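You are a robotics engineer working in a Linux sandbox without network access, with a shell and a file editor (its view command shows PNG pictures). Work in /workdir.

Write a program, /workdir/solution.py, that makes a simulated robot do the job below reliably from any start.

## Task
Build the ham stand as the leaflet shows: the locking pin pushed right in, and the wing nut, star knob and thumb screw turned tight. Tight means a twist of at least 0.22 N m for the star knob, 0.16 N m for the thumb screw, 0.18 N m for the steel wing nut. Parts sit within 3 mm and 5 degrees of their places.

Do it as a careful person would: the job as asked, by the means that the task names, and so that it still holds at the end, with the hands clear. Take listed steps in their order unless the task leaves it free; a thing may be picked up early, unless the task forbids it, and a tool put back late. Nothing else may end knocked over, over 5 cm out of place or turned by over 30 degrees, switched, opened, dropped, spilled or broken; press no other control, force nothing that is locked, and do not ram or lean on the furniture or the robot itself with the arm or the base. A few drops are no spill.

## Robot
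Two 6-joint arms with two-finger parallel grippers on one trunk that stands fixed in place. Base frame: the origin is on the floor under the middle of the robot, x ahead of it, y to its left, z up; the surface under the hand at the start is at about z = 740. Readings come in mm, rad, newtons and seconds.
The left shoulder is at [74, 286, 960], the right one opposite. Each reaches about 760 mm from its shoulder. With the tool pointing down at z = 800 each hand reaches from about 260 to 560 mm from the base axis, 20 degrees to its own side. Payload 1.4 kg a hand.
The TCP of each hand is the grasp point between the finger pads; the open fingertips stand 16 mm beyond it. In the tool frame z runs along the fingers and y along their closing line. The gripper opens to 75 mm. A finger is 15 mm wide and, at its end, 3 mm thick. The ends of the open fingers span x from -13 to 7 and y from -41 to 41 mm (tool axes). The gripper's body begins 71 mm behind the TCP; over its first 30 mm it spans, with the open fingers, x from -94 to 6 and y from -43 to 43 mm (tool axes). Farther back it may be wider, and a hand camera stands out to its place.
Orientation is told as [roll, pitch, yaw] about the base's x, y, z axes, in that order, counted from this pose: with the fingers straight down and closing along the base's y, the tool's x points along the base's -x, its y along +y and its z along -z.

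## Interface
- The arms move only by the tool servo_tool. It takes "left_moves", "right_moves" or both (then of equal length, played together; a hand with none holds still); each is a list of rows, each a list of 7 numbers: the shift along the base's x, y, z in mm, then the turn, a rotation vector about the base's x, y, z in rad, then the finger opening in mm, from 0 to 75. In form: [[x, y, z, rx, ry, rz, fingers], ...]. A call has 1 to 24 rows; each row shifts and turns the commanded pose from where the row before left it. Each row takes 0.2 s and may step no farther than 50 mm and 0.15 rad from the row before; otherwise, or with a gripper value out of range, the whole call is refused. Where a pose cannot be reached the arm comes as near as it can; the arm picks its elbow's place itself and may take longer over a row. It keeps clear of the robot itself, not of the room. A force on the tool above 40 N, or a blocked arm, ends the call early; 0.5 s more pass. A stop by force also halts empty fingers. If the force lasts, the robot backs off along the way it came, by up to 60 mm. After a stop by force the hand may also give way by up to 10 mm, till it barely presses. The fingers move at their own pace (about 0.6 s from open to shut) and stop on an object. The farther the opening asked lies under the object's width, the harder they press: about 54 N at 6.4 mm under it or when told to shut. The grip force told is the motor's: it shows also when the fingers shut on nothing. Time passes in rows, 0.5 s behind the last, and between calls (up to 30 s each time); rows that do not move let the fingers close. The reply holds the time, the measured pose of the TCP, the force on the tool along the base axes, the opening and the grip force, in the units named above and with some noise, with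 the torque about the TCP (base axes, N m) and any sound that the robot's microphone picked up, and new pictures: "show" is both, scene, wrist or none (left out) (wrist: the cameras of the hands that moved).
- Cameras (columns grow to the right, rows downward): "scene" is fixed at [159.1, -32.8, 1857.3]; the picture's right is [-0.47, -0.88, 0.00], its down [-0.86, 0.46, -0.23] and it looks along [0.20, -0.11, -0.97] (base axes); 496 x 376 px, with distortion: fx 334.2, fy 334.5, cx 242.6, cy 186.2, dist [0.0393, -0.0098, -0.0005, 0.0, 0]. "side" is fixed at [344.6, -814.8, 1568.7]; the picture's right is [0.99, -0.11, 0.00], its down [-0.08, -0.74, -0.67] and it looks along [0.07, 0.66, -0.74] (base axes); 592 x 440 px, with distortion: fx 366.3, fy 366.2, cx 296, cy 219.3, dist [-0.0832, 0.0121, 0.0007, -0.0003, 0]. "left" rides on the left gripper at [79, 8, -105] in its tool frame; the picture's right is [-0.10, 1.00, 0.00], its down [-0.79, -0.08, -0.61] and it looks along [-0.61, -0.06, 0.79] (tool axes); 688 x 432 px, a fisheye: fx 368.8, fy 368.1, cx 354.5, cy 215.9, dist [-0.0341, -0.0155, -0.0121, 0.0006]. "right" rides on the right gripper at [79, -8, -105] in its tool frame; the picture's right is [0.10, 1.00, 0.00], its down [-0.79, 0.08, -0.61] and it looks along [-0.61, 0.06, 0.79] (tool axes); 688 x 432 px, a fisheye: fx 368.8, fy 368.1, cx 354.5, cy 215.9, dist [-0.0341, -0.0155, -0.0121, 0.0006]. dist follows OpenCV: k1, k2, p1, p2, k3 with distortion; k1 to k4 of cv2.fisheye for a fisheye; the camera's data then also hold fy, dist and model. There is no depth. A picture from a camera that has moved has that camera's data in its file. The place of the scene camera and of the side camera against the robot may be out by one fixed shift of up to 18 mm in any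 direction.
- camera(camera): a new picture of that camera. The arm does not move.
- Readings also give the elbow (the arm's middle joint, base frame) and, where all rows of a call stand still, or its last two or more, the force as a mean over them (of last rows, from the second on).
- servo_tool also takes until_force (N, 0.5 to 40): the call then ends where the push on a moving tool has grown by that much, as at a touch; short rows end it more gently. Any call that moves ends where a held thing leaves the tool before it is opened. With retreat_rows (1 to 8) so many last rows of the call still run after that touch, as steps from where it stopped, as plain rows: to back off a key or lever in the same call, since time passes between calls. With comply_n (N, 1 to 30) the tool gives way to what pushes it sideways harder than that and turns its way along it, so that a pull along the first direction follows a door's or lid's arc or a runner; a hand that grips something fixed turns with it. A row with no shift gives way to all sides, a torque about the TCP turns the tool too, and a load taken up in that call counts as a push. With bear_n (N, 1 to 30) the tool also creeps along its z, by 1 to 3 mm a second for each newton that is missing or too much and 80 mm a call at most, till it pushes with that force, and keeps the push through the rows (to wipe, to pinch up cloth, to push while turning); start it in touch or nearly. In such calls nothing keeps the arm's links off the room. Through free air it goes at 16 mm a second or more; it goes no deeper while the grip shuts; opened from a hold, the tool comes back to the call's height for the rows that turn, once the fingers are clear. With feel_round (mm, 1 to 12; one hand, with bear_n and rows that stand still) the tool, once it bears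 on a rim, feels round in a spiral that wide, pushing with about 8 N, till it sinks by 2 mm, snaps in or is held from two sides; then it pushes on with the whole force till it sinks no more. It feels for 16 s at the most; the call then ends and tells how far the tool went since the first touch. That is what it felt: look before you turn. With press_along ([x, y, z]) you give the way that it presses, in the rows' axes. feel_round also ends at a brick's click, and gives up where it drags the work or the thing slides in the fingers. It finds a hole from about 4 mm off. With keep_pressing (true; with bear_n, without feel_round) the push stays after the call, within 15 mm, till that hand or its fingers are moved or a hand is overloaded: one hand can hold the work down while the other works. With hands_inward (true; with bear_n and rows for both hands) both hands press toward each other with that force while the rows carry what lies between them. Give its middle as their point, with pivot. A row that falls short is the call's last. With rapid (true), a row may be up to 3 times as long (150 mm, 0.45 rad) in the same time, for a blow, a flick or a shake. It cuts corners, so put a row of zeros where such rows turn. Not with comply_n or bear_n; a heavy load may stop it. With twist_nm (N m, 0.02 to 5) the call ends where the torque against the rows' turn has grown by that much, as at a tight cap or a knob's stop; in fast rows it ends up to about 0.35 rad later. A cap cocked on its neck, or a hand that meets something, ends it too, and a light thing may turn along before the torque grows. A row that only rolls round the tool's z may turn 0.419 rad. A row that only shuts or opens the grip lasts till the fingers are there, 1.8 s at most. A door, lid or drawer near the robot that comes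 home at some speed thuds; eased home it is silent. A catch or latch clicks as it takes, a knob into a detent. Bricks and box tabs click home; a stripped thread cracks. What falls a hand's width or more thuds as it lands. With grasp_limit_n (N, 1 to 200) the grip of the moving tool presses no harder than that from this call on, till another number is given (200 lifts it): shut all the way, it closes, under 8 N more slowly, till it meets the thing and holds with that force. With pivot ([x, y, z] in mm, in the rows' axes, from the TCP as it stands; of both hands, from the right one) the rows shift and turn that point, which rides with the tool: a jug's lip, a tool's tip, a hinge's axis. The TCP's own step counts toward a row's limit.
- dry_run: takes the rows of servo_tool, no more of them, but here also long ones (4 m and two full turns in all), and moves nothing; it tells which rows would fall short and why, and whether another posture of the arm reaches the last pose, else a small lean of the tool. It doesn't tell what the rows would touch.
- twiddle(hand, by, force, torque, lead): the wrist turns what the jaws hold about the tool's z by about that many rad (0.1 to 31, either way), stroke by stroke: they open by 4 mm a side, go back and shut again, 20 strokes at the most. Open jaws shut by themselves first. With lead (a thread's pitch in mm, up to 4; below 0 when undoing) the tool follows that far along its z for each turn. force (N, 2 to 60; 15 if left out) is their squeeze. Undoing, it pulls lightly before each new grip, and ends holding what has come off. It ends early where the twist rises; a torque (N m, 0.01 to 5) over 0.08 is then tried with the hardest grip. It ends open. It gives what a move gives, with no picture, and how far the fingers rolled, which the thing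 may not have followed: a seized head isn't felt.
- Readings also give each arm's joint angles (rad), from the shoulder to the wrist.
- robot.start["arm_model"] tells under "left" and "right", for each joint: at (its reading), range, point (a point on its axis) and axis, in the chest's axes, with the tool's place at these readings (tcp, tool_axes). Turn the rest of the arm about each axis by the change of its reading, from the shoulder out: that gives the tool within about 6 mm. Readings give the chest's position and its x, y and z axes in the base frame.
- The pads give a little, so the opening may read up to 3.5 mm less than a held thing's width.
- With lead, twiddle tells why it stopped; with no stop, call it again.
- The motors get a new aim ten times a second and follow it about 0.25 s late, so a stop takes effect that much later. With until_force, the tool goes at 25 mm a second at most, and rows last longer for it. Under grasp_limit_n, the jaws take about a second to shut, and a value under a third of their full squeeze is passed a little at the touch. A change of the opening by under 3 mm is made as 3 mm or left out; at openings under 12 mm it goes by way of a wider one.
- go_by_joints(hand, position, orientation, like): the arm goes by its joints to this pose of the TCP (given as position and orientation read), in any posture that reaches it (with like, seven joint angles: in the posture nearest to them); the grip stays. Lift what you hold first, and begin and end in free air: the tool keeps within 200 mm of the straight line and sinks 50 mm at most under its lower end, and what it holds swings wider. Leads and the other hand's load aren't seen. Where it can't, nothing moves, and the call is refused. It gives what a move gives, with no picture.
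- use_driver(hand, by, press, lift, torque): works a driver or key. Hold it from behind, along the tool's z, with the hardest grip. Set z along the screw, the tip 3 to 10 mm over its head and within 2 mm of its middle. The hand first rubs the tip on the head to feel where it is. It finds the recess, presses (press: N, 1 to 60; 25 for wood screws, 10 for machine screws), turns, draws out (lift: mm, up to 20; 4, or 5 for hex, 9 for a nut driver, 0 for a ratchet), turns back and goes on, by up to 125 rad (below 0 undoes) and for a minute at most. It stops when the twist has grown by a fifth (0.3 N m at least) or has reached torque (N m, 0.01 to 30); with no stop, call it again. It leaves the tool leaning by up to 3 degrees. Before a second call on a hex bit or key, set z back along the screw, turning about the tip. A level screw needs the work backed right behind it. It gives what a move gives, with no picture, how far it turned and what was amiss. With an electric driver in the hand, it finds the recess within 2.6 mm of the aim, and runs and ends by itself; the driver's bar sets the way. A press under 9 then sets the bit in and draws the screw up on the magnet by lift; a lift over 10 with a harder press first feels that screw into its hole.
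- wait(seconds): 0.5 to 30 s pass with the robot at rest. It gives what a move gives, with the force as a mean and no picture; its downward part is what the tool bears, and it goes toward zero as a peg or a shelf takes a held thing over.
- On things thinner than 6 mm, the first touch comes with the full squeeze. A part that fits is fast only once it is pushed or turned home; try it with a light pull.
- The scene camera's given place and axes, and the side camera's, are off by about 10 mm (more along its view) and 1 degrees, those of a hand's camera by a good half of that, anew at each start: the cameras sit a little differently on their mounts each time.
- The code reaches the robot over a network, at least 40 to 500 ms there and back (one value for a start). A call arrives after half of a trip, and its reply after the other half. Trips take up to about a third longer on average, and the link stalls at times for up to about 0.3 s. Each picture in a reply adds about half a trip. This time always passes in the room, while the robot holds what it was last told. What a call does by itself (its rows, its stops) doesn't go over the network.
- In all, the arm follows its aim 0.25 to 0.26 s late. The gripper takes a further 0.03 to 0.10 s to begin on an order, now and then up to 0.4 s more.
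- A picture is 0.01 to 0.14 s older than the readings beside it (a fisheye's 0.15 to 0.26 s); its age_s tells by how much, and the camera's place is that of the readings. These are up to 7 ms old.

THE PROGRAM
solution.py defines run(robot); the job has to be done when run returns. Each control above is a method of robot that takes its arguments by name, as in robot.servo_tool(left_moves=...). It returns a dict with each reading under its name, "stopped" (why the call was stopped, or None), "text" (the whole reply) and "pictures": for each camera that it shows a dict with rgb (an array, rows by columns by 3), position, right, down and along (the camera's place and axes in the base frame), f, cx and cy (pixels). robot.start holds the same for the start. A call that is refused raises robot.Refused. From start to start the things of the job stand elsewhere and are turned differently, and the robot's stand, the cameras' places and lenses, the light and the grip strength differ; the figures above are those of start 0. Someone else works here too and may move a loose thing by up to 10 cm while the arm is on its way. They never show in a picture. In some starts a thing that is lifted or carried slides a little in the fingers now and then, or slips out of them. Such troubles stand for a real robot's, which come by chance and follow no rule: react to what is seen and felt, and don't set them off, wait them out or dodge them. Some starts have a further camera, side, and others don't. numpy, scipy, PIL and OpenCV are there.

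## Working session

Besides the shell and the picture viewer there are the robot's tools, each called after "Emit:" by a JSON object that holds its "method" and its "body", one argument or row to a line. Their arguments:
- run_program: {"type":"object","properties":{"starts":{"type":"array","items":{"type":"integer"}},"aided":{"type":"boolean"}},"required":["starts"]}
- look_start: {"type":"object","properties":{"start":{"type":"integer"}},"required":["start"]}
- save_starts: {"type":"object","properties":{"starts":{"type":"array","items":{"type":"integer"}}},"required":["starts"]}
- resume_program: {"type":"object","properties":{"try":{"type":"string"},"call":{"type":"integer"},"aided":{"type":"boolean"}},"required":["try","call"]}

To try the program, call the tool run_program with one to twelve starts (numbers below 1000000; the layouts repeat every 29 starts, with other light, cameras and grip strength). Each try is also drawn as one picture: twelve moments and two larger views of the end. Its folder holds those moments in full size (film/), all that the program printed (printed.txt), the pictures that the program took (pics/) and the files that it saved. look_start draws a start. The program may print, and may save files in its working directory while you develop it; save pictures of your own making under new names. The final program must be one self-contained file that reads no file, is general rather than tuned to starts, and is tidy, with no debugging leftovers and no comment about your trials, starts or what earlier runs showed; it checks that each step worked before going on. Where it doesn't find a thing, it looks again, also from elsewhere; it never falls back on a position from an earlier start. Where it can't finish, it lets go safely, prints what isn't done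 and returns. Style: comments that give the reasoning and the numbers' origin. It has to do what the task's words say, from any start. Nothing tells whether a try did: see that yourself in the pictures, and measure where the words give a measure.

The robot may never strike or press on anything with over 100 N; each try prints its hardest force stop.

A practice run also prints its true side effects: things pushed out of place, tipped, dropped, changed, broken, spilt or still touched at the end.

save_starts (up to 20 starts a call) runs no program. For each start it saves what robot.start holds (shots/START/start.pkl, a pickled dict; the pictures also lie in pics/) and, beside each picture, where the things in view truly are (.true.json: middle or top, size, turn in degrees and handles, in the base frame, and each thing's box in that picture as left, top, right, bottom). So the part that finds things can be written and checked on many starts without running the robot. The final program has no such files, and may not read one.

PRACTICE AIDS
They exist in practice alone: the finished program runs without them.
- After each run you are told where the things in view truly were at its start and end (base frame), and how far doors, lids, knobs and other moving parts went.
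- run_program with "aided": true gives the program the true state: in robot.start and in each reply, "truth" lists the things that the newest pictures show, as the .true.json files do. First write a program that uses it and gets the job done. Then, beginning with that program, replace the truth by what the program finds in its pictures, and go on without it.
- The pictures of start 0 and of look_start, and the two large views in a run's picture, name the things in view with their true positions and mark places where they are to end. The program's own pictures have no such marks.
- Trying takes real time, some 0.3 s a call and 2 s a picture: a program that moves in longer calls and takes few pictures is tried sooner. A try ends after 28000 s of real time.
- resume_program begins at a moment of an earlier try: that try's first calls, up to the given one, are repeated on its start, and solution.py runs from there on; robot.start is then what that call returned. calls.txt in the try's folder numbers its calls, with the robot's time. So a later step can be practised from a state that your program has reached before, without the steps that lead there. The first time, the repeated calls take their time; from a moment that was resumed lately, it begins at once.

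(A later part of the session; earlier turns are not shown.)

```bash
cd /workdir && cat dev/x1.py dev/rec.py dev/full.py dev/build.sh dev/ed.py dev/env.py; ls runs | grep -E '^06[5-9]'
```

```text
# x1.py RUN tag stop : replay, fitting the other hand's fingers in each picture (observer only)
from env import *
import env
out=[]
def one(run,tag,stop):
    R=Replay(run);J=load(f'/workdir/runs/{run}/ck_{tag}.pkl',R);R.log=R.all[:J.ckcall+1];R.all=R.all[:stop+1];B=J.bench
    step=list(J.steps.values())[J.done];env.note=lambda *a,**k:None
    scan=B.scan
    def scan2(arm,view,wanted):
        r=scan(arm,view,wanted);o=B.other(arm)
        seen=inv(arm.camera.pose)@o.pose
        slopes=o.slopes()-adjoint(inv(o.pose)@arm.camera.pose)@arm.camera.slopes()
        prior=B.belief.predict(slopes)+np.diag([.3,.3,.3,.003,.003,.003])**2
        m=fingers(round(o.opening,1));back=inv(arm.camera.pose)
        scr=[(x,back@arm.pose,.8) for x in (fingers(round(2*arm.opening)/2),PALM)]+[(PALM,seen,2)]+[(t.model,back@t.pose,.5) for t in B.others()]
        f=Fit(view,m,seen,prior,scr)
        if f.count>20:
            print(run,len(R.log)-1,arm.name,f'{f.support:.2f}/{f.count:.0f}/{f.surprise:.0f}',f.twist[:3].round(1),(f.twist[3:]/DEG).round(1),'prior',np.sqrt(np.diag(prior))[:3].round(1),'post',np.sqrt(np.diag(f.covariance))[:3].round(1))
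            out.append(overlay(view,[(m,f.seen,scr)],size=(460,330),label=f'{run[-2:]} {len(R.log)-1} {f.support:.2f}'))
        return r
    B.scan=scan2
    try:
        if 'hover' in tag: step.enter();step.sink()
        else: step.attempt()
    except (EndOfLog,Trouble): pass
a=sys.argv[1:]
while a: one('066_start'+a[0],a[1],int(a[2]));a=a[3:]
sheet(out[:12],3)


# ======================= dev only
class Recorder:
    base=0
    def __init__(s,robot):
        s.n={'left':itertools.count(),'right':itertools.count()};s.robot=robot;s.start=robot.start;s.Refused=robot.Refused;s.log=[('start',{},s.strip(robot.start))];s.truth={};s.take(robot.start);s.t0=time.time();s.spent=0
    def take(s,r):
        for t in r.get('truth',[]): s.truth[t['name']]=t
    def strip(s,r):
        r=dict(r);r['pictures']={k:{**v,'rgb':next(s.n[k])} for k,v in (r.get('pictures') or {}).items() if k in('left','right')};return r
    def __getattr__(s,name):
        def call(**kw):
            t=time.time();r=getattr(s.robot,name)(**kw);s.spent+=time.time()-t;s.take(r);s.log.append((name,kw,s.strip(r)));s.last=r
            if 'out of reach' in r['text']: print(f'  [{len(s.log)-1}] SHORT',[x[-80:] for x in r['text'].splitlines() if 'out of reach' in x])
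            if r.get('stopped'): print(f'  [{len(s.log)-1}] STOP',r['stopped'][:150])
            return r
        return call
    def save(s,last=True):
        pickle.dump(s.log,open('rec.pkl','wb'));pickle.dump(NOTES,open('notes.pkl','wb'))
        if last: print(f'calls {len(s.log)} pics {sum(l[0]=="camera" for l in s.log)} real {time.time()-s.t0:.0f} robot {s.spent:.0f} clock {s.log[-1][2].get("clock")}')
class EndOfLog(BaseException): pass
class Replay:
    Refused=RuntimeError
    def __init__(s,run):
        s.dir=glob.glob(f'/workdir/runs/{run}/rec.pkl')[0][:-8];s.files={k:sorted(glob.glob(f'{s.dir}/pics/*_{k}.png'),key=lambda f:int(f.split('/')[-1].split('_')[0])) for k in('left','right')}
        s.all=pickle.load(open(s.dir+'/rec.pkl','rb'));s.log=s.all[:1];s.truth={};s.start=s.undo(s.all[0][2])
    def undo(s,r):
        for t in r.get('truth',[]): s.truth[t['name']]=t
        r=dict(r);r['pictures']={k:{**v,'rgb':cv2.imread(s.files[k][v['rgb']])[...,::-1].copy() if isinstance(v['rgb'],int) else cv2.imdecode(v['rgb'],-1)} for k,v in r['pictures'].items()};return r
    def __getattr__(s,name):
        def call(**kw):
            if len(s.log)>=len(s.all) or s.all[len(s.log)][0]!=name: print('log ends/differs at',len(s.log),name);raise EndOfLog
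            s.log.append(s.all[len(s.log)]);s.last=s.undo(s.log[-1][2]);return s.last
        return call
    t0=0;base=0
    def save(s,last=True): pass
TRUE_NAMES={'board':'stand board','wing nut':'steel wing nut','holder':'pine holder'}
def versus(B,truth):
    "belief against truth after taking out the common shift and turn"
    P=[(t,truth[TRUE_NAMES.get(t.kind.name,t.kind.name)]) for t in B.things.values() if TRUE_NAMES.get(t.kind.name,t.kind.name) in truth]
    a=np.array([t.middle[0]+1j*t.middle[1] for t,_ in P]);b=np.array([u['centre'][0]+1j*u['centre'][1] for _,u in P]);w=np.array([t.kind is not LEAFLET for t,_ in P])*1.
    for _ in range(8):
        ca,cb=w@a/w.sum(),w@b/w.sum();r=w@((b-cb)*np.conj(a-ca));r/=abs(r)+1e-9;d=(a-ca)*r+cb-b;w=1/(1+abs(d)**2/4)
    return ' | '.join(f"{t.kind.name[-5:]} {e.real:.0f},{e.imag:.0f},{t.middle[2]-u['centre'][2]:.0f} {wrap((heading(t.pose[:3,0])+np.angle(r))/DEG-u['yaw'],{'star knob':60,'upright':180,'leaflet':180}.get(t.kind.name,360)):.0f}" for (t,u),e in zip(P,d))+f' n={len(B.things)}'
NOTES=[]
def spy(B,verbose=True):
    o=Bench.fit;robot=B.left.robot
    def fit(arm,view,thing,screens=None,turn=np.eye(4)):
        f=o(B,arm,view,thing,screens,turn);m=thing.model.middle;d=norm(apply(from_twist(f.twist),m)-m)
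        txt=f'{arm.name[0]}{len(robot.log)-1}:{thing.kind.name[-4:]} {f.support:.2f}/{f.count:.0f}/{f.surprise:.0f} d{d:.1f}/{norm(f.twist[3:])/DEG:.1f}'
        NOTES.append((len(robot.log)-1,arm.name,thing.kind.name,f.seen,txt,inv(arm.camera.local),arm.opening))
        if verbose: print('   ',txt)
        return f
    B.fit=fit
_vi=View.__init__
def _vi2(s,p): _vi(s,p);s.picture=p
View.__init__=_vi2
def save_shots(F,shots,truth):
    for s in shots: s.png={**s.view.picture,'rgb':cv2.imencode('.png',s.view.rgb)[1]}
    dump((F,shots,truth),'shots.pkl')
def load_shots(run,robot=None):
    F,shots,truth=load(glob.glob(f'/workdir/runs/{run}/shots.pkl')[0],robot)
    for s in shots: s.view=View({**s.png,'rgb':cv2.imdecode(s.png['rgb'],-1)})
    for t in F.bench.things.values(): t.lost,t.unseen=False,0
    F.find_table(shots)
    return F,shots,truth
def tilt_err(a,b): return np.round(np.r_[(a[:3,3]-b[:3,3]),rotvec(a[:3,:3]@b[:3,:3].T)/DEG],1)
def check(obj,tag):
    robot=obj.bench.left.robot
    if isinstance(robot,Replay): return
    obj.ckcall=len(robot.log)-1+robot.base;dump(obj,f'ck_{tag}.pkl');print('== ck',tag,'call',obj.ckcall)
def tr(robot,kind):
    t=robot.truth.get(TRUE_NAMES.get(kind.name,kind.name));b=robot.truth['stand board']
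    return t and f"{kind.name} in board {apply(inv(yawed(b['yaw']*DEG,(*b['centre'][:2],740))),t['centre']).round(1)} yaw {wrap(t['yaw']-b['yaw'],360):.0f} tilt {t['tilt']} foot {t['foot_top_z']}"
def all_kinds(): return {k.name:k for k in globals().values() if isinstance(k,Kind)}
class _P(pickle.Pickler):
    def persistent_id(s,o):
        if isinstance(o,Kind): return ('kind',o.name)
        if isinstance(o,Model):
            for k in all_kinds().values():
                if k.model is o: return ('model',k.name)
        if isinstance(o,(Recorder,Replay)): return ('robot',0)
        if isinstance(o,type) and globals().get(o.__name__) is o and o.__module__==Kind.__module__: return ('class',o.__name__)
    def reducer_override(s,o):
        c=type(o)
        if globals().get(c.__name__) is c and c.__module__==Kind.__module__ and not isinstance(o,type):
            return (object.__new__,(c,),{k:v for k,v in o.__dict__.items() if k not in('reply','fit','last','view','shots')})
        return NotImplemented
class _U(pickle.Unpickler):
    def persistent_load(s,p):
        return {'kind':lambda:all_kinds()[p[1]],'model':lambda:all_kinds()[p[1]].model,'robot':lambda:s.robot,'class':lambda:globals()[p[1]]}[p[0]]()
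def dump(obj,path):
    with open(path,'wb') as f: _P(f).dump(obj)
def load(path,robot):
    with open(path,'rb') as f:
        u=_U(f);u.robot=robot;return u.load()

import builtins,traceback
_lines=[]
def print(*a,end='\n',**k):
    if 'solution' in globals().get('__file__','') : open('log.txt','a').write(' '.join(map(str,a))+end)
    else: builtins.print(*a,end=end,**k)
def note(*a,**k): print(*a,**k)
JOB=None
def now(): return len(JOB.bench.left.robot.log)-1
def mark(step,tag):
    if JOB: print(f'[{now()}] t={time.time()-JOB.bench.left.robot.t0:.0f}',tr_note(step) if tag=='placed' else '',end=' ');check(JOB,f'{tag}{JOB.done}')
def tr_note(step):
    r=step.bench.left.robot;return tr(r,step.joint.kind) if 'stand board' in r.truth else ''
NT=itertools.count()
def troubled(e):
    print(f'[{now()}] TROUBLE',e,' < '.join(f'{t.name}' for t in traceback.extract_tb(e.__traceback__)[::-1]));check(JOB,f'trouble{next(NT)}')
    JOB.bench.left.robot.save(False)
def resume(robot,run,tag):
    F=load(f'/workdir/runs/{run}/ck_{tag}.pkl',robot);robot.base=F.__dict__.get('ckcall',0)
    for t in F.bench.things.values(): t.__dict__.setdefault('lost',False);t.__dict__.setdefault('unseen',0)
    for a in F.bench.arms:
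        if a.__dict__.pop('adrift',None) is not None: a.anchor();a.friction=Friction(a.side)
    return F
def guarded(f):
    def run(robot):
        robot=Recorder(robot)
        try: f(robot)
        except Exception as e: print(' < '.join(f'{t.name}:{t.lineno}' for t in traceback.extract_tb(e.__traceback__)[::-1]),repr(e));builtins.print('EXC',traceback.format_exc().splitlines()[-1][:100])
        finally: robot.save()
    return run

class TimeUp(BaseException): pass
@guarded
def run(robot):
    global JOB
    Job.TRIES=4
    JOB=job=Job(robot);spy(job.bench,False)
    send=Arm.send
    def timed(*a,**k):
        if time.time()-robot.t0>4300: raise TimeUp
        return send(*a,**k)
    Arm.send=timed
    try:
        try:
            job.survey()
            if robot.truth: print(versus(job.bench,robot.truth))
            job.build();builtins.print('DONE');print('DONE')
        except Trouble as t: print('GIVING UP',t);builtins.print('GIVING UP',t)
        job.leave()
    except TimeUp: print('TIME UP');builtins.print('TIME UP')
#!/bin/bash
# build.sh main.py : dev build of solution.py
cd /workdir; cat src/*.py dev/tools.py dev/rec.py "$@" > solution.py; python -m py_compile solution.py
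def sub(f,a,b):
    f='/workdir/'+f;s=open(f).read();assert s.count(a)==1,(f,a,s.count(a));open(f,'w').write(s.replace(a,b))
import glob,pickle,json,sys,time,os
_src=''.join(open(f).read() for f in sorted(glob.glob(os.environ.get('SRC','/workdir/src')+'/*.py')))
open('/workdir/all.py','w').write(_src);exec(compile(_src,'/workdir/all.py','exec'),globals())
exec(open('/workdir/dev/tools.py').read())
sys.path.insert(0,'/workdir/dev')
from sheet import sheet
def pics(run):
    return [l for l in pickle.load(open(glob.glob(f'/workdir/runs/{run}*/log.pkl')[0],'rb')) if l[0]=='pic']
exec(open('/workdir/dev/rec.py').read())
065_start1
065_start10
065_start11
065_start13
065_start14
065_start16
065_start17
065_start20
065_start4
065_start5
066_start30
066_start31
066_start34
066_start36
066_start37
066_start39
066_start40
066_start43
066_start44
066_start46
066_start48
066_start51
```

```bash
cd /workdir && cat dev/fake.py dev/p1.py dev/notes.py dev/show.py | cut -c1-220
```

```text
# the whole plan on a perfect kinematic robot with perfect sight:  fake.py [short] starts
import env
from env import *
from p1 import scene
from multiprocessing import Pool
class Fake:
    class Refused(Exception): pass
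    def __init__(s,J):
        s.J=J;s.P={a.name:forward(a.side,a.motors)[0] for a in J.bench.arms};s.op={'left':75,'right':75};s.log=[];s.truth={};s.t0=time.time();s.base=0
    def save(s,*a): pass
    def reply(s):
        r={'stopped':None};s.log.append(0)
        for a in s.J.bench.arms:
            h=a.name;P=s.P[h];q=inverse(a.side,P)[0];q=q-a.sag(q);P=forward(a.side,q)[0]
            r[h+'_position']=P[:3,3];r[h+'_orientation']=Rotation.from_matrix(P[:3,:3]@TOOL_DOWN).as_euler('xyz');r[h+'_joint angles']=np.insert(q,2,0)
            w=s.J.hands.planner.tried[-1][2].width if getattr(a,'closing',0) else 0
            if s.op[h]==0 and a.opening>1 and s.clasping==h: w=s.width;s.w[h]=w
            r[h+'_opening']=s.op[h] if s.op[h] else s.w[h]
            if s.op[h]: s.w[h]=0
            r[h+'_ft_force']=np.zeros(3);r[h+'_torque']=np.zeros(3)
        return r
    clasping=None;w={'left':0,'right':0}
    def servo_tool(s,**k):
        for h in s.P:
            for row in k.get(h+'_moves',[]):
                assert norm(row[:3])<50 and norm(row[3:6])<.15 and 0<=row[6]<=75,row
                s.P[h]=pose(s.P[h][:3,3]+row[:3],rot(row[3:6])@s.P[h][:3,:3]);s.op[h]=row[6]
        return s.reply()
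    def go_by_joints(s,hand,position,orientation,like):
        s.P[hand]=pose(position,Rotation.from_euler('xyz',orientation).as_matrix()@TOOL_DOWN);return s.reply()
    def wait(s,seconds): return s.reply()
def one(k):
    J=scene(k);B=J.bench;R=Fake(J);R.w=dict(R.w);out=[];t0=time.process_time()
    env.note=lambda *a,**kw: out.append(' '.join(map(str,a)).replace('np.float64',''))
    env.print=env.note;env.mark=lambda s,t: None
    env.troubled=lambda e: out.append('TROUBLE '+' < '.join(f'{t.name}' for t in traceback.extract_tb(e.__traceback__)[::-1]))
    Friction.IDLE=Friction.IDLE*0;Friction.PER_LOAD=Friction.PER_LOAD*0;Job.TRIES=3
    for a in B.arms: a.robot=R;a.friction=Friction(a.side);a.command=a.motors;a.look=lambda:None;a.order=a.opening=75
    B.observe=lambda *a,**k: True;B.scan=lambda *a,**k: True
    J.finder.locate=lambda t: None
    J.finder.close_looks=lambda *a,**k: []
    oc=J.hands.close_on
    def close_on(arm,thing,grasp,*a):
        R.width=grasp.width;old=arm.clasp
        def clasp(o,**k): R.clasping=arm.name;old(o,**k);R.clasping=None
        arm.clasp=clasp
        try: oc(arm,thing,grasp,*a)
        finally: del arm.clasp
    J.hands.close_on=close_on
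    for s in J.steps.values():
        s.inspect=lambda:True
        if isinstance(s,Screwing):
            s.LENGTH=2*np.pi*(1 if 'short' in sys.argv else 6);s.twist=lambda s=s:max(s.turned-s.LENGTH,0)
    try: J.persist(J.prepare);J.build();out.append('DONE');J.leave()
    except Exception as e: out.append('GAVE UP '+traceback.format_exc()[-600:])
    open(f'/tmp/fake{k}.txt','w').write('\n'.join(out))
    keep=[o for o in out if o.startswith(('leg','TROUBLE','A step','GAVE','DONE','swing opt','  push'))]
    return f'== {k} {time.process_time()-t0:.0f}s calls {len(R.log)} strokes {sum(o.startswith("stroke") for o in out)}\n  '+'; '.join(o.replace('leg ','').replace(' skew 0.0','') for o in keep)
if __name__=='__main__':
  with Pool(2,maxtasksperchild=1) as p:
    for s in p.imap(one,[int(a) for a in sys.argv[1:] if a.isdigit()] or range(29)): builtins.print(s,flush=True)
# offline: prepare and swing choices on the surveyed layouts
from env import *
from multiprocessing import Pool
import io
def scene(k):
    F,shots,truth=load_shots(f'02[678]_start{k}');B=F.bench
    old=pickle.load(open(f'/workdir/dev/cache/{k}.pkl','rb'));K=all_kinds()
    for n,w in old.items(): B.add(K[n]).lay(w,3,.1)
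    B.floor=TABLE-1
    for a in B.arms: a.motors=F.station(a,-22,220,10,0,1020);a.held=None;a.grip=None
    J=object.__new__(Job);J.bench,J.finder,J.hands,J.done=B,F,Hands(F),0;J.steps={j.kind:w(J.hands,j) for w,j in STEPS}
    return J
class Stop(Exception): pass
def one(k):
    global note
    J=scene(k);out=[];t0=time.process_time()
    note=lambda *a,**k: out.append(' '.join(map(str,a)).replace('prepare ','').replace('np.float64',''))
    J.hands.bring_near=lambda t: out.append('NEAR')
    J.prepare();t1=time.process_time()
    for kind in (REST,NUT,POST): s=J.steps[kind];s.thing.parent,s.thing.local=s.host,s.joint.seat
    s=J.steps[PIN]
    def stop(*a): raise Stop
    J.finder.locate=stop;s.swing=lambda a: (out.append(f'SWING {a/DEG:.0f} {s.handle(a)[0]:.1f} {s.handle(a)[1].name}'),stop())
    try: s.bring()
    except Stop: pass
    return f'{k} {t1-t0:.0f}s {time.process_time()-t1:.0f}s '+' | '.join(o[-14:] if i<8 and len(o)<20 else o for i,o in enumerate(out))
if __name__=='__main__':
  with Pool(2) as p:
    for s in p.imap(one,[int(a) for a in sys.argv[1:]] or range(29)): print(s,flush=True)
import pickle,glob,sys
for r in sorted(glob.glob(f'/workdir/runs/{sys.argv[1]}*/notes.pkl')):
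    a,b=(int(sys.argv[2]),int(sys.argv[3])) if len(sys.argv)>2 else (0,1e9)
    print(r[14:-10],' | '.join(n[4] for n in pickle.load(open(r,'rb')) if '0.00/0' not in n[4] and a<=n[0]<=b))
# show.py RUN [kind] call... : overlays of the fits at these calls
from env import *
run=glob.glob(f'/workdir/runs/{sys.argv[1]}*')[0];RP=Replay(sys.argv[1]+'*');log=RP.all;N=pickle.load(open(run+'/notes.pkl','rb'));K=all_kinds();out=[]
args=sys.argv[2:];focus=None;cols=3;size=(480,400);pad=25;thin=1
while args and not args[0].isdigit():
    a=args.pop(0)
    if a=='big': cols=2;size=(720,560)
    elif a=='full': focus='full';cols=2;size=(688,432)
    elif a.startswith('pad'): pad=int(a[3:])
    elif a=='raw': thin=10**6
    else: focus=a
for c in map(int,args):
    notes={n[2]:n for n in N if n[0]==c}
    for name,p in RP.undo(log[c][2])['pictures'].items():
        v=View(p);items=[]
        for n in notes.values():
            items.append((K[n[2]].model,n[3],[(fingers(round(n[6]*2)/2),n[5],.5)]+[(K[o[2]].model,o[3],-.3) for o in notes.values() if o is not n]))
        crop=(0,0,688,432) if focus=='full' or not items else None
        for n,it in zip(notes.values(),items):
            if focus and focus in n[2]:
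                A=Edges(v,*it,2).pixels
                if len(A): crop=(*np.maximum(A.min(0)-pad,0).astype(int),*np.minimum(A.max(0)+pad,v.size).astype(int))
        out.append(overlay(v,items,crop=crop,size=size,thin=thin,label=f'{c} '+' '.join(n[4].split(':')[1].split(' d')[0] for n in notes.values())))
sheet(out,min(cols,len(out)))
```

```bash
cd /workdir && for k in 30 31 34 36 37 43 48; do echo "=== $k"; grep -vE '^ +(aimed|touch|felt)|^prepare|^confirm' runs/066_start$k/log.txt | sed -n '/ck begin1/,$p' | cut -c1-170 | sed 's/np.float64//g' | head -22; done
```

```text
=== 30
[147] t=917  == ck begin1 call 147
leg wing nut 6.1 left w 36 skew 0.0 direct
[171] t=973  == ck hover1 call 171
helper cost 4.497285396162898
enter 0 0.6 4.2 wing nut in board [-64.7   5.8  52. ] yaw 177 tilt 14 foot [780.0, 805.0]
enter 1 0.3 3.2 wing nut in board [-67.3   1.   53. ] yaw 177 tilt 13 foot [781.0, 805.0]
enter 2 4.4 5.2 wing nut in board [-63.5   7.7  47. ] yaw 177 tilt 13 foot [775.0, 800.0]
helper cost 7.024405155103877
enter 3 4.0 2.5 wing nut in board [-69.6   7.3  49. ] yaw 178 tilt 16 foot [777.0, 802.0]
sink 0 [7.7 4.4] lowest 6.0 wing nut in board [-66.5   8.   46. ] yaw 178 tilt 16 foot [774.0, 798.0]
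[228] t=1097 wing nut in board [-65.1  11.9  38. ] yaw -180 tilt 0 foot [767.0, 788.0] == ck placed1 call 228
stroke left 97 lean 30 op 34.7 0.0 [5.7 1.1] -0.01 34.7 
[255] TROUBLE the grip on the wing nut is 0.0 mm wide close_on < grip < stroke < finish < attempt < persist
== ck trouble1 call 255
A step has failed: the grip on the wing nut is 0.0 mm wide.
back off [-1.467]
inspect wing nut 1 2 [4.3 0.1] wing nut in board [-54.3  -0.3  38. ] yaw 97 tilt 0 foot [767.0, 788.0]
inspect wing nut 1 4 [5.6 0. ] wing nut in board [-54.3  -0.3  38. ] yaw 97 tilt 0 foot [767.0, 788.0]
inspect wing nut 3 6 [5.2 0.1] wing nut in board [-54.3  -0.3  38. ] yaw 97 tilt 0 foot [767.0, 788.0]
[294] TROUBLE the grip on the wing nut is 7.3 mm wide close_on < grip < stroke < finish < attempt < persist
== ck trouble2 call 294
A step has failed: the grip on the wing nut is 7.3 mm wide.
=== 31
[108] t=834  == ck begin1 call 108
leg wing nut 6.5 left w 36 skew 0.0 handover
[138] TROUBLE the wing nut is not where it was close_on < take < fetch < bring < fit < attempt < persist
== ck trouble0 call 138
A step has failed: the wing nut is not where it was.
leg wing nut 5.1 left w 36 skew 0.21 spot
[174] TROUBLE the grip on the wing nut is 9.0 mm wide close_on < take < fetch < bring < fit < attempt < persist
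== ck trouble1 call 174
A step has failed: the grip on the wing nut is 9.0 mm wide.
leg wing nut 6.2 left w 36 skew 0.0 handover
[221] TROUBLE the wing nut is not where it was close_on < take < fetch < bring < fit < attempt < persist
== ck trouble2 call 221
A step has failed: the wing nut is not where it was.
leg wing nut 7.3 left w 36 skew 0.0 handover
[263] TROUBLE the wing nut is not where it was close_on < take < fetch < bring < fit < attempt < persist
== ck trouble3 call 263
A step has failed: the wing nut is not where it was.
GIVING UP 4 attempts in a row have failed
calls 276 pics 0 real 1320 robot 440 clock 899.1
=== 34
[117] t=985  == ck begin1 call 117
leg wing nut 5.8 right w 36 skew 0.0 handover
[137] TROUBLE the wing nut is not where it was close_on < take < fetch < bring < fit < attempt < persist
== ck trouble0 call 137
A step has failed: the wing nut is not where it was.
leg wing nut 6.9 right w 36 skew 0.0 spot
[174] TROUBLE the grip on the wing nut is 9.4 mm wide close_on < take < fetch < bring < fit < attempt < persist
== ck trouble1 call 174
A step has failed: the grip on the wing nut is 9.4 mm wide.
leg wing nut 7.6 right w 36 skew 0.0 spot
  [207] STOP stopped in row 7 (right hand): the held thing left the tool; the commanded pose is now the measured one
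[209] TROUBLE the wing nut has slipped out of the hand feel < send < timed < follow < travel < go < set_down < fetch < bring < fit < attempt < persist
== ck trouble2 call 209
A step has failed: the wing nut has slipped out of the hand.
recover left [ 0.006 -0.02   0.025 -0.024  0.007  0.   ]
[236] TROUBLE no hand can take the wing nut choose < fetch < bring < fit < attempt < persist
== ck trouble3 call 236
A step has failed: no hand can take the wing nut.
GIVING UP 4 attempts in a row have failed
calls 239 pics 0 real 1391 robot 351 clock 740.2
=== 36
[137] t=897  == ck begin1 call 137
leg wing nut 6.1 right w 36 skew 0.0 handover
[155] TROUBLE the wing nut is not where it was close_on < take < fetch < bring < fit < attempt < persist
== ck trouble1 call 155
A step has failed: the wing nut is not where it was.
leg wing nut 6.3 right w 36 skew 0.0 handover
[194] TROUBLE the wing nut is not where it was close_on < take < fetch < bring < fit < attempt < persist
== ck trouble2 call 194
A step has failed: the wing nut is not where it was.
[221] TROUBLE no hand can take the wing nut choose < fetch < bring < fit < attempt < persist
== ck trouble3 call 221
A step has failed: no hand can take the wing nut.
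leg wing nut 7.4 right w 36 skew 0.0 spot
leg wing nut 6.9 right w 36 skew 0.0 direct
[278] t=1280  == ck hover1 call 278
helper cost 3.105431102592968
enter 0 6.3 1.7 wing nut in board [-68.6  -0.6  46. ] yaw -7 tilt 1 foot [775.0, 797.0]
sink 0 [6.3 1. ] lowest 6.0 wing nut in board [-67.5   0.2  44. ] yaw -7 tilt 0 foot [773.0, 794.0]
[298] t=1323 wing nut in board [-67.5   0.2  44. ] yaw -7 tilt 0 foot [773.0, 794.0] == ck placed1 call 298
stroke right 183 lean 0 op 2.3 0.0 [5.9 0.4] 0.01 2.3 
stroke right 183 lean 0 op 2.5 -0.5 [6.5 0.2] -0.02 0.04 0.05 0.05 0.02 0.03 0.05 0.02 0.04 0.04 0.07 0.03 0.04 0.06 -0.02 0.04 0.03 0.04 -0.00 -0.01 0.01 0.02 -0.01 0.04
 -0.04 2.5 
=== 37
[118] t=863  == ck begin1 call 118
leg wing nut 5.9 right w 36 skew 0.0 handover
[155] TROUBLE the wing nut is not where it was close_on < take < fetch < bring < fit < attempt < persist
== ck trouble0 call 155
A step has failed: the wing nut is not where it was.
[157] TROUBLE there is no place to put down the wing nut put_away < clear < persist
== ck trouble1 call 157
A step has failed: there is no place to put down the wing nut.
[157] TROUBLE there is no place to put down the wing nut put_away < clear < persist
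== ck trouble2 call 157
A step has failed: there is no place to put down the wing nut.
[157] TROUBLE there is no place to put down the wing nut put_away < clear < persist
== ck trouble3 call 157
A step has failed: there is no place to put down the wing nut.
GIVING UP 4 attempts in a row have failed
calls 170 pics 0 real 1091 robot 281 clock 526.9
=== 43
[166] t=940  == ck begin1 call 166
leg wing nut 6.0 right w 36 skew 0.0 handover
[191] TROUBLE the wing nut is not where it was close_on < take < fetch < bring < fit < attempt < persist
== ck trouble1 call 191
A step has failed: the wing nut is not where it was.
leg wing nut 6.1 right w 36 skew 0.0 handover
[231] TROUBLE the wing nut is not where it was close_on < take < fetch < bring < fit < attempt < persist
== ck trouble2 call 231
A step has failed: the wing nut is not where it was.
[257] TROUBLE no hand can take the wing nut choose < fetch < bring < fit < attempt < persist
== ck trouble3 call 257
A step has failed: no hand can take the wing nut.
[269] TROUBLE no hand can take the wing nut choose < fetch < bring < fit < attempt < persist
== ck trouble4 call 269
A step has failed: no hand can take the wing nut.
GIVING UP 4 attempts in a row have failed
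calls 272 pics 0 real 1319 robot 460 clock 917.9
=== 48
[168] t=1199  == ck begin1 call 168
leg wing nut 15.6 right w 36 skew 0.0 spot
leg wing nut 5.9 right w 36 skew 0.0 handover
recover right [ 0.    -0.022  0.033 -0.015  0.001  0.001]
[223] TROUBLE the wing nut is not where it was close_on < take < fetch < bring < fit < attempt < persist
== ck trouble0 call 223
A step has failed: the wing nut is not where it was.
leg wing nut 6.1 right w 36 skew 0.0 handover
[273] TROUBLE the wing nut is not where it was close_on < take < fetch < bring < fit < attempt < persist
== ck trouble1 call 273
A step has failed: the wing nut is not where it was.
leg wing nut 7.2 right w 36 skew 0.0 handover
[311] TROUBLE the wing nut is not where it was close_on < take < fetch < bring < fit < attempt < persist
== ck trouble2 call 311
A step has failed: the wing nut is not where it was.
leg wing nut 16.2 right w 36 skew 0.0 spot
[341] TROUBLE the grip on the wing nut is 2.0 mm wide close_on < take < fetch < bring < fit < attempt < persist
== ck trouble3 call 341
A step has failed: the grip on the wing nut is 2.0 mm wide.
GIVING UP 4 attempts in a row have failed
calls 346 pics 0 real 1580 robot 504 clock 1040.5
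```

```bash
cd /workdir && for k in 39 44 46 51 40; do echo "=== $k"; grep -vE '^ +(aimed|touch|felt)|^prepare|^confirm' runs/066_start$k/log.txt | sed -n '/ck begin1/,/ck begin2/p' | cut -c1-130 | sed 's/np.float64//g' | head -12; done
```

```text
=== 39
[142] t=966  == ck begin1 call 142
leg wing nut 7.0 right w 36 skew 0.0 spot
leg wing nut 6.1 left w 36 skew 0.0 handover
[203] TROUBLE the wing nut is not where it was close_on < take < fetch < bring < fit < attempt < persist
== ck trouble0 call 203
A step has failed: the wing nut is not where it was.
leg wing nut 7.6 left w 36 skew 0.0 spot
leg wing nut 6.0 left w 36 skew 0.0 direct
[269] t=1222  == ck hover1 call 269
helper cost 5.8002962757051915
enter 0 0.9 5.6 wing nut in board [-71.1   2.5  52. ] yaw -167 tilt 0 foot [781.0, 803.0]
enter 1 1.0 1.5 wing nut in board [-67.9  -3.4  52. ] yaw -166 tilt 1 foot [781.0, 803.0]
=== 44
[107] t=838  == ck begin1 call 107
leg wing nut 15.5 left w 36 skew 0.0 spot
leg wing nut 7.1 right w 36 skew 0.0 direct
[148] t=949  == ck hover1 call 148
helper cost 5.379208834956865
enter 0 6.6 0.9 wing nut in board [-68.   -0.4  45. ] yaw 7 tilt 3 foot [774.0, 796.0]
sink 0 [6.8 2. ] lowest 6.0 wing nut in board [-68.   -0.4  44. ] yaw 7 tilt 0 foot [773.0, 794.0]
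[170] t=1002 wing nut in board [-68.   -0.4  44. ] yaw 7 tilt 0 foot [773.0, 794.0] == ck placed1 call 170
recover right [ 0.004  0.007 -0.031  0.02   0.006  0.008]
stroke right 40 lean 30 op 34.7 -0.02 [6.9 0.2] -0.00 34.7 
stroke right 97 lean 30 op 2.5 0.09 [6.4 0.5] -0.05 2.5 
stroke right 97 lean 38 op 34.7 0.36 [5.9 0.1]  [208] STOP stopped in row 24 (right hand): the torque grew by the amount asked; th
=== 46
[103] t=821  == ck begin1 call 103
leg wing nut 5.5 left w 36 skew 0.0 handover
[125] TROUBLE the wing nut is not where it was close_on < take < fetch < bring < fit < attempt < persist
== ck trouble0 call 125
A step has failed: the wing nut is not where it was.
leg wing nut 4.8 left w 36 skew 0.21 spot
leg wing nut 0.4 left w 36 skew 0.0 direct
[189] t=1059  == ck hover1 call 189
helper cost 4.495212825525611
enter 0 -0.1 3.9 wing nut in board [-64.   -0.2  52. ] yaw 177 tilt 4 foot [780.0, 803.0]
enter 1 7.7 0.5 wing nut in board [-68.   -0.4  44. ] yaw 178 tilt 0 foot [773.0, 794.0]
sink 0 [8.  1.4] lowest 6.0 wing nut in board [-68.   -0.4  44. ] yaw 179 tilt 0 foot [773.0, 794.0]
=== 51
[137] t=874  == ck begin1 call 137
leg wing nut 7.1 left w 36 skew 0.0 spot
leg wing nut 4.6 left w 36 skew 0.0 spot
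leg wing nut 0.7 left w 36 skew 0.0 direct
[202] t=1020  == ck hover1 call 202
helper cost 5.312914543613016
enter 0 -0.6 2.6 wing nut in board [-68.2  -3.6  52. ] yaw 0 tilt 1 foot [781.0, 803.0]
enter 1 5.8 0.8 wing nut in board [-68.1  -0.6  46. ] yaw 2 tilt 5 foot [774.0, 797.0]
sink 0 [8.3 0.6] lowest 6.0 wing nut in board [-68.1  -0.6  45. ] yaw 2 tilt 4 foot [774.0, 796.0]
sink 1 [8.2 0.6] lowest 6.0 wing nut in board [-68.1  -1.6  45. ] yaw 2 tilt 4 foot [773.0, 796.0]
[242] t=1124 wing nut in board [-68.1  -0.6  44. ] yaw 2 tilt 0 foot [773.0, 794.0] == ck placed1 call 242
stroke right 183 lean 0 op 2.6 0.0 [6.3 0.3]  [252] STOP stopped in row 10 (right hand): the torque grew by the amount asked; the 
=== 40
[119] t=836  == ck begin1 call 119
leg wing nut 6.3 right w 36 skew 0.0 direct
[143] t=904  == ck hover1 call 143
helper cost 5.257962323390975
enter 0 7.4 0.8 wing nut in board [-68.   1.  45.] yaw 177 tilt 2 foot [773.0, 796.0]
sink 0 [6.5 0.3] lowest 6.0 wing nut in board [-68.   1.  44.] yaw 177 tilt 0 foot [773.0, 794.0]
[164] t=959 wing nut in board [-68.   1.  44.] yaw 177 tilt 0 foot [773.0, 794.0] == ck placed1 call 164
stroke left 92 lean 23 op 34.6 0.0 [7.1 0.4] 0.01 34.6 
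stroke left 92 lean 30 op 2.3 0.26 [5.7 0. ] -0.07 2.3 
stroke left 92 lean 30 op 34.6 0.52 [5.6 0.1] -0.01 34.6 
stroke left 86 lean 30 op 2.6 0.77 [5.2 0. ] -0.06 2.6 
stroke left 92 lean 30 op 35.0 1.0 [5.1 0.1] -0.01 35.0 
```

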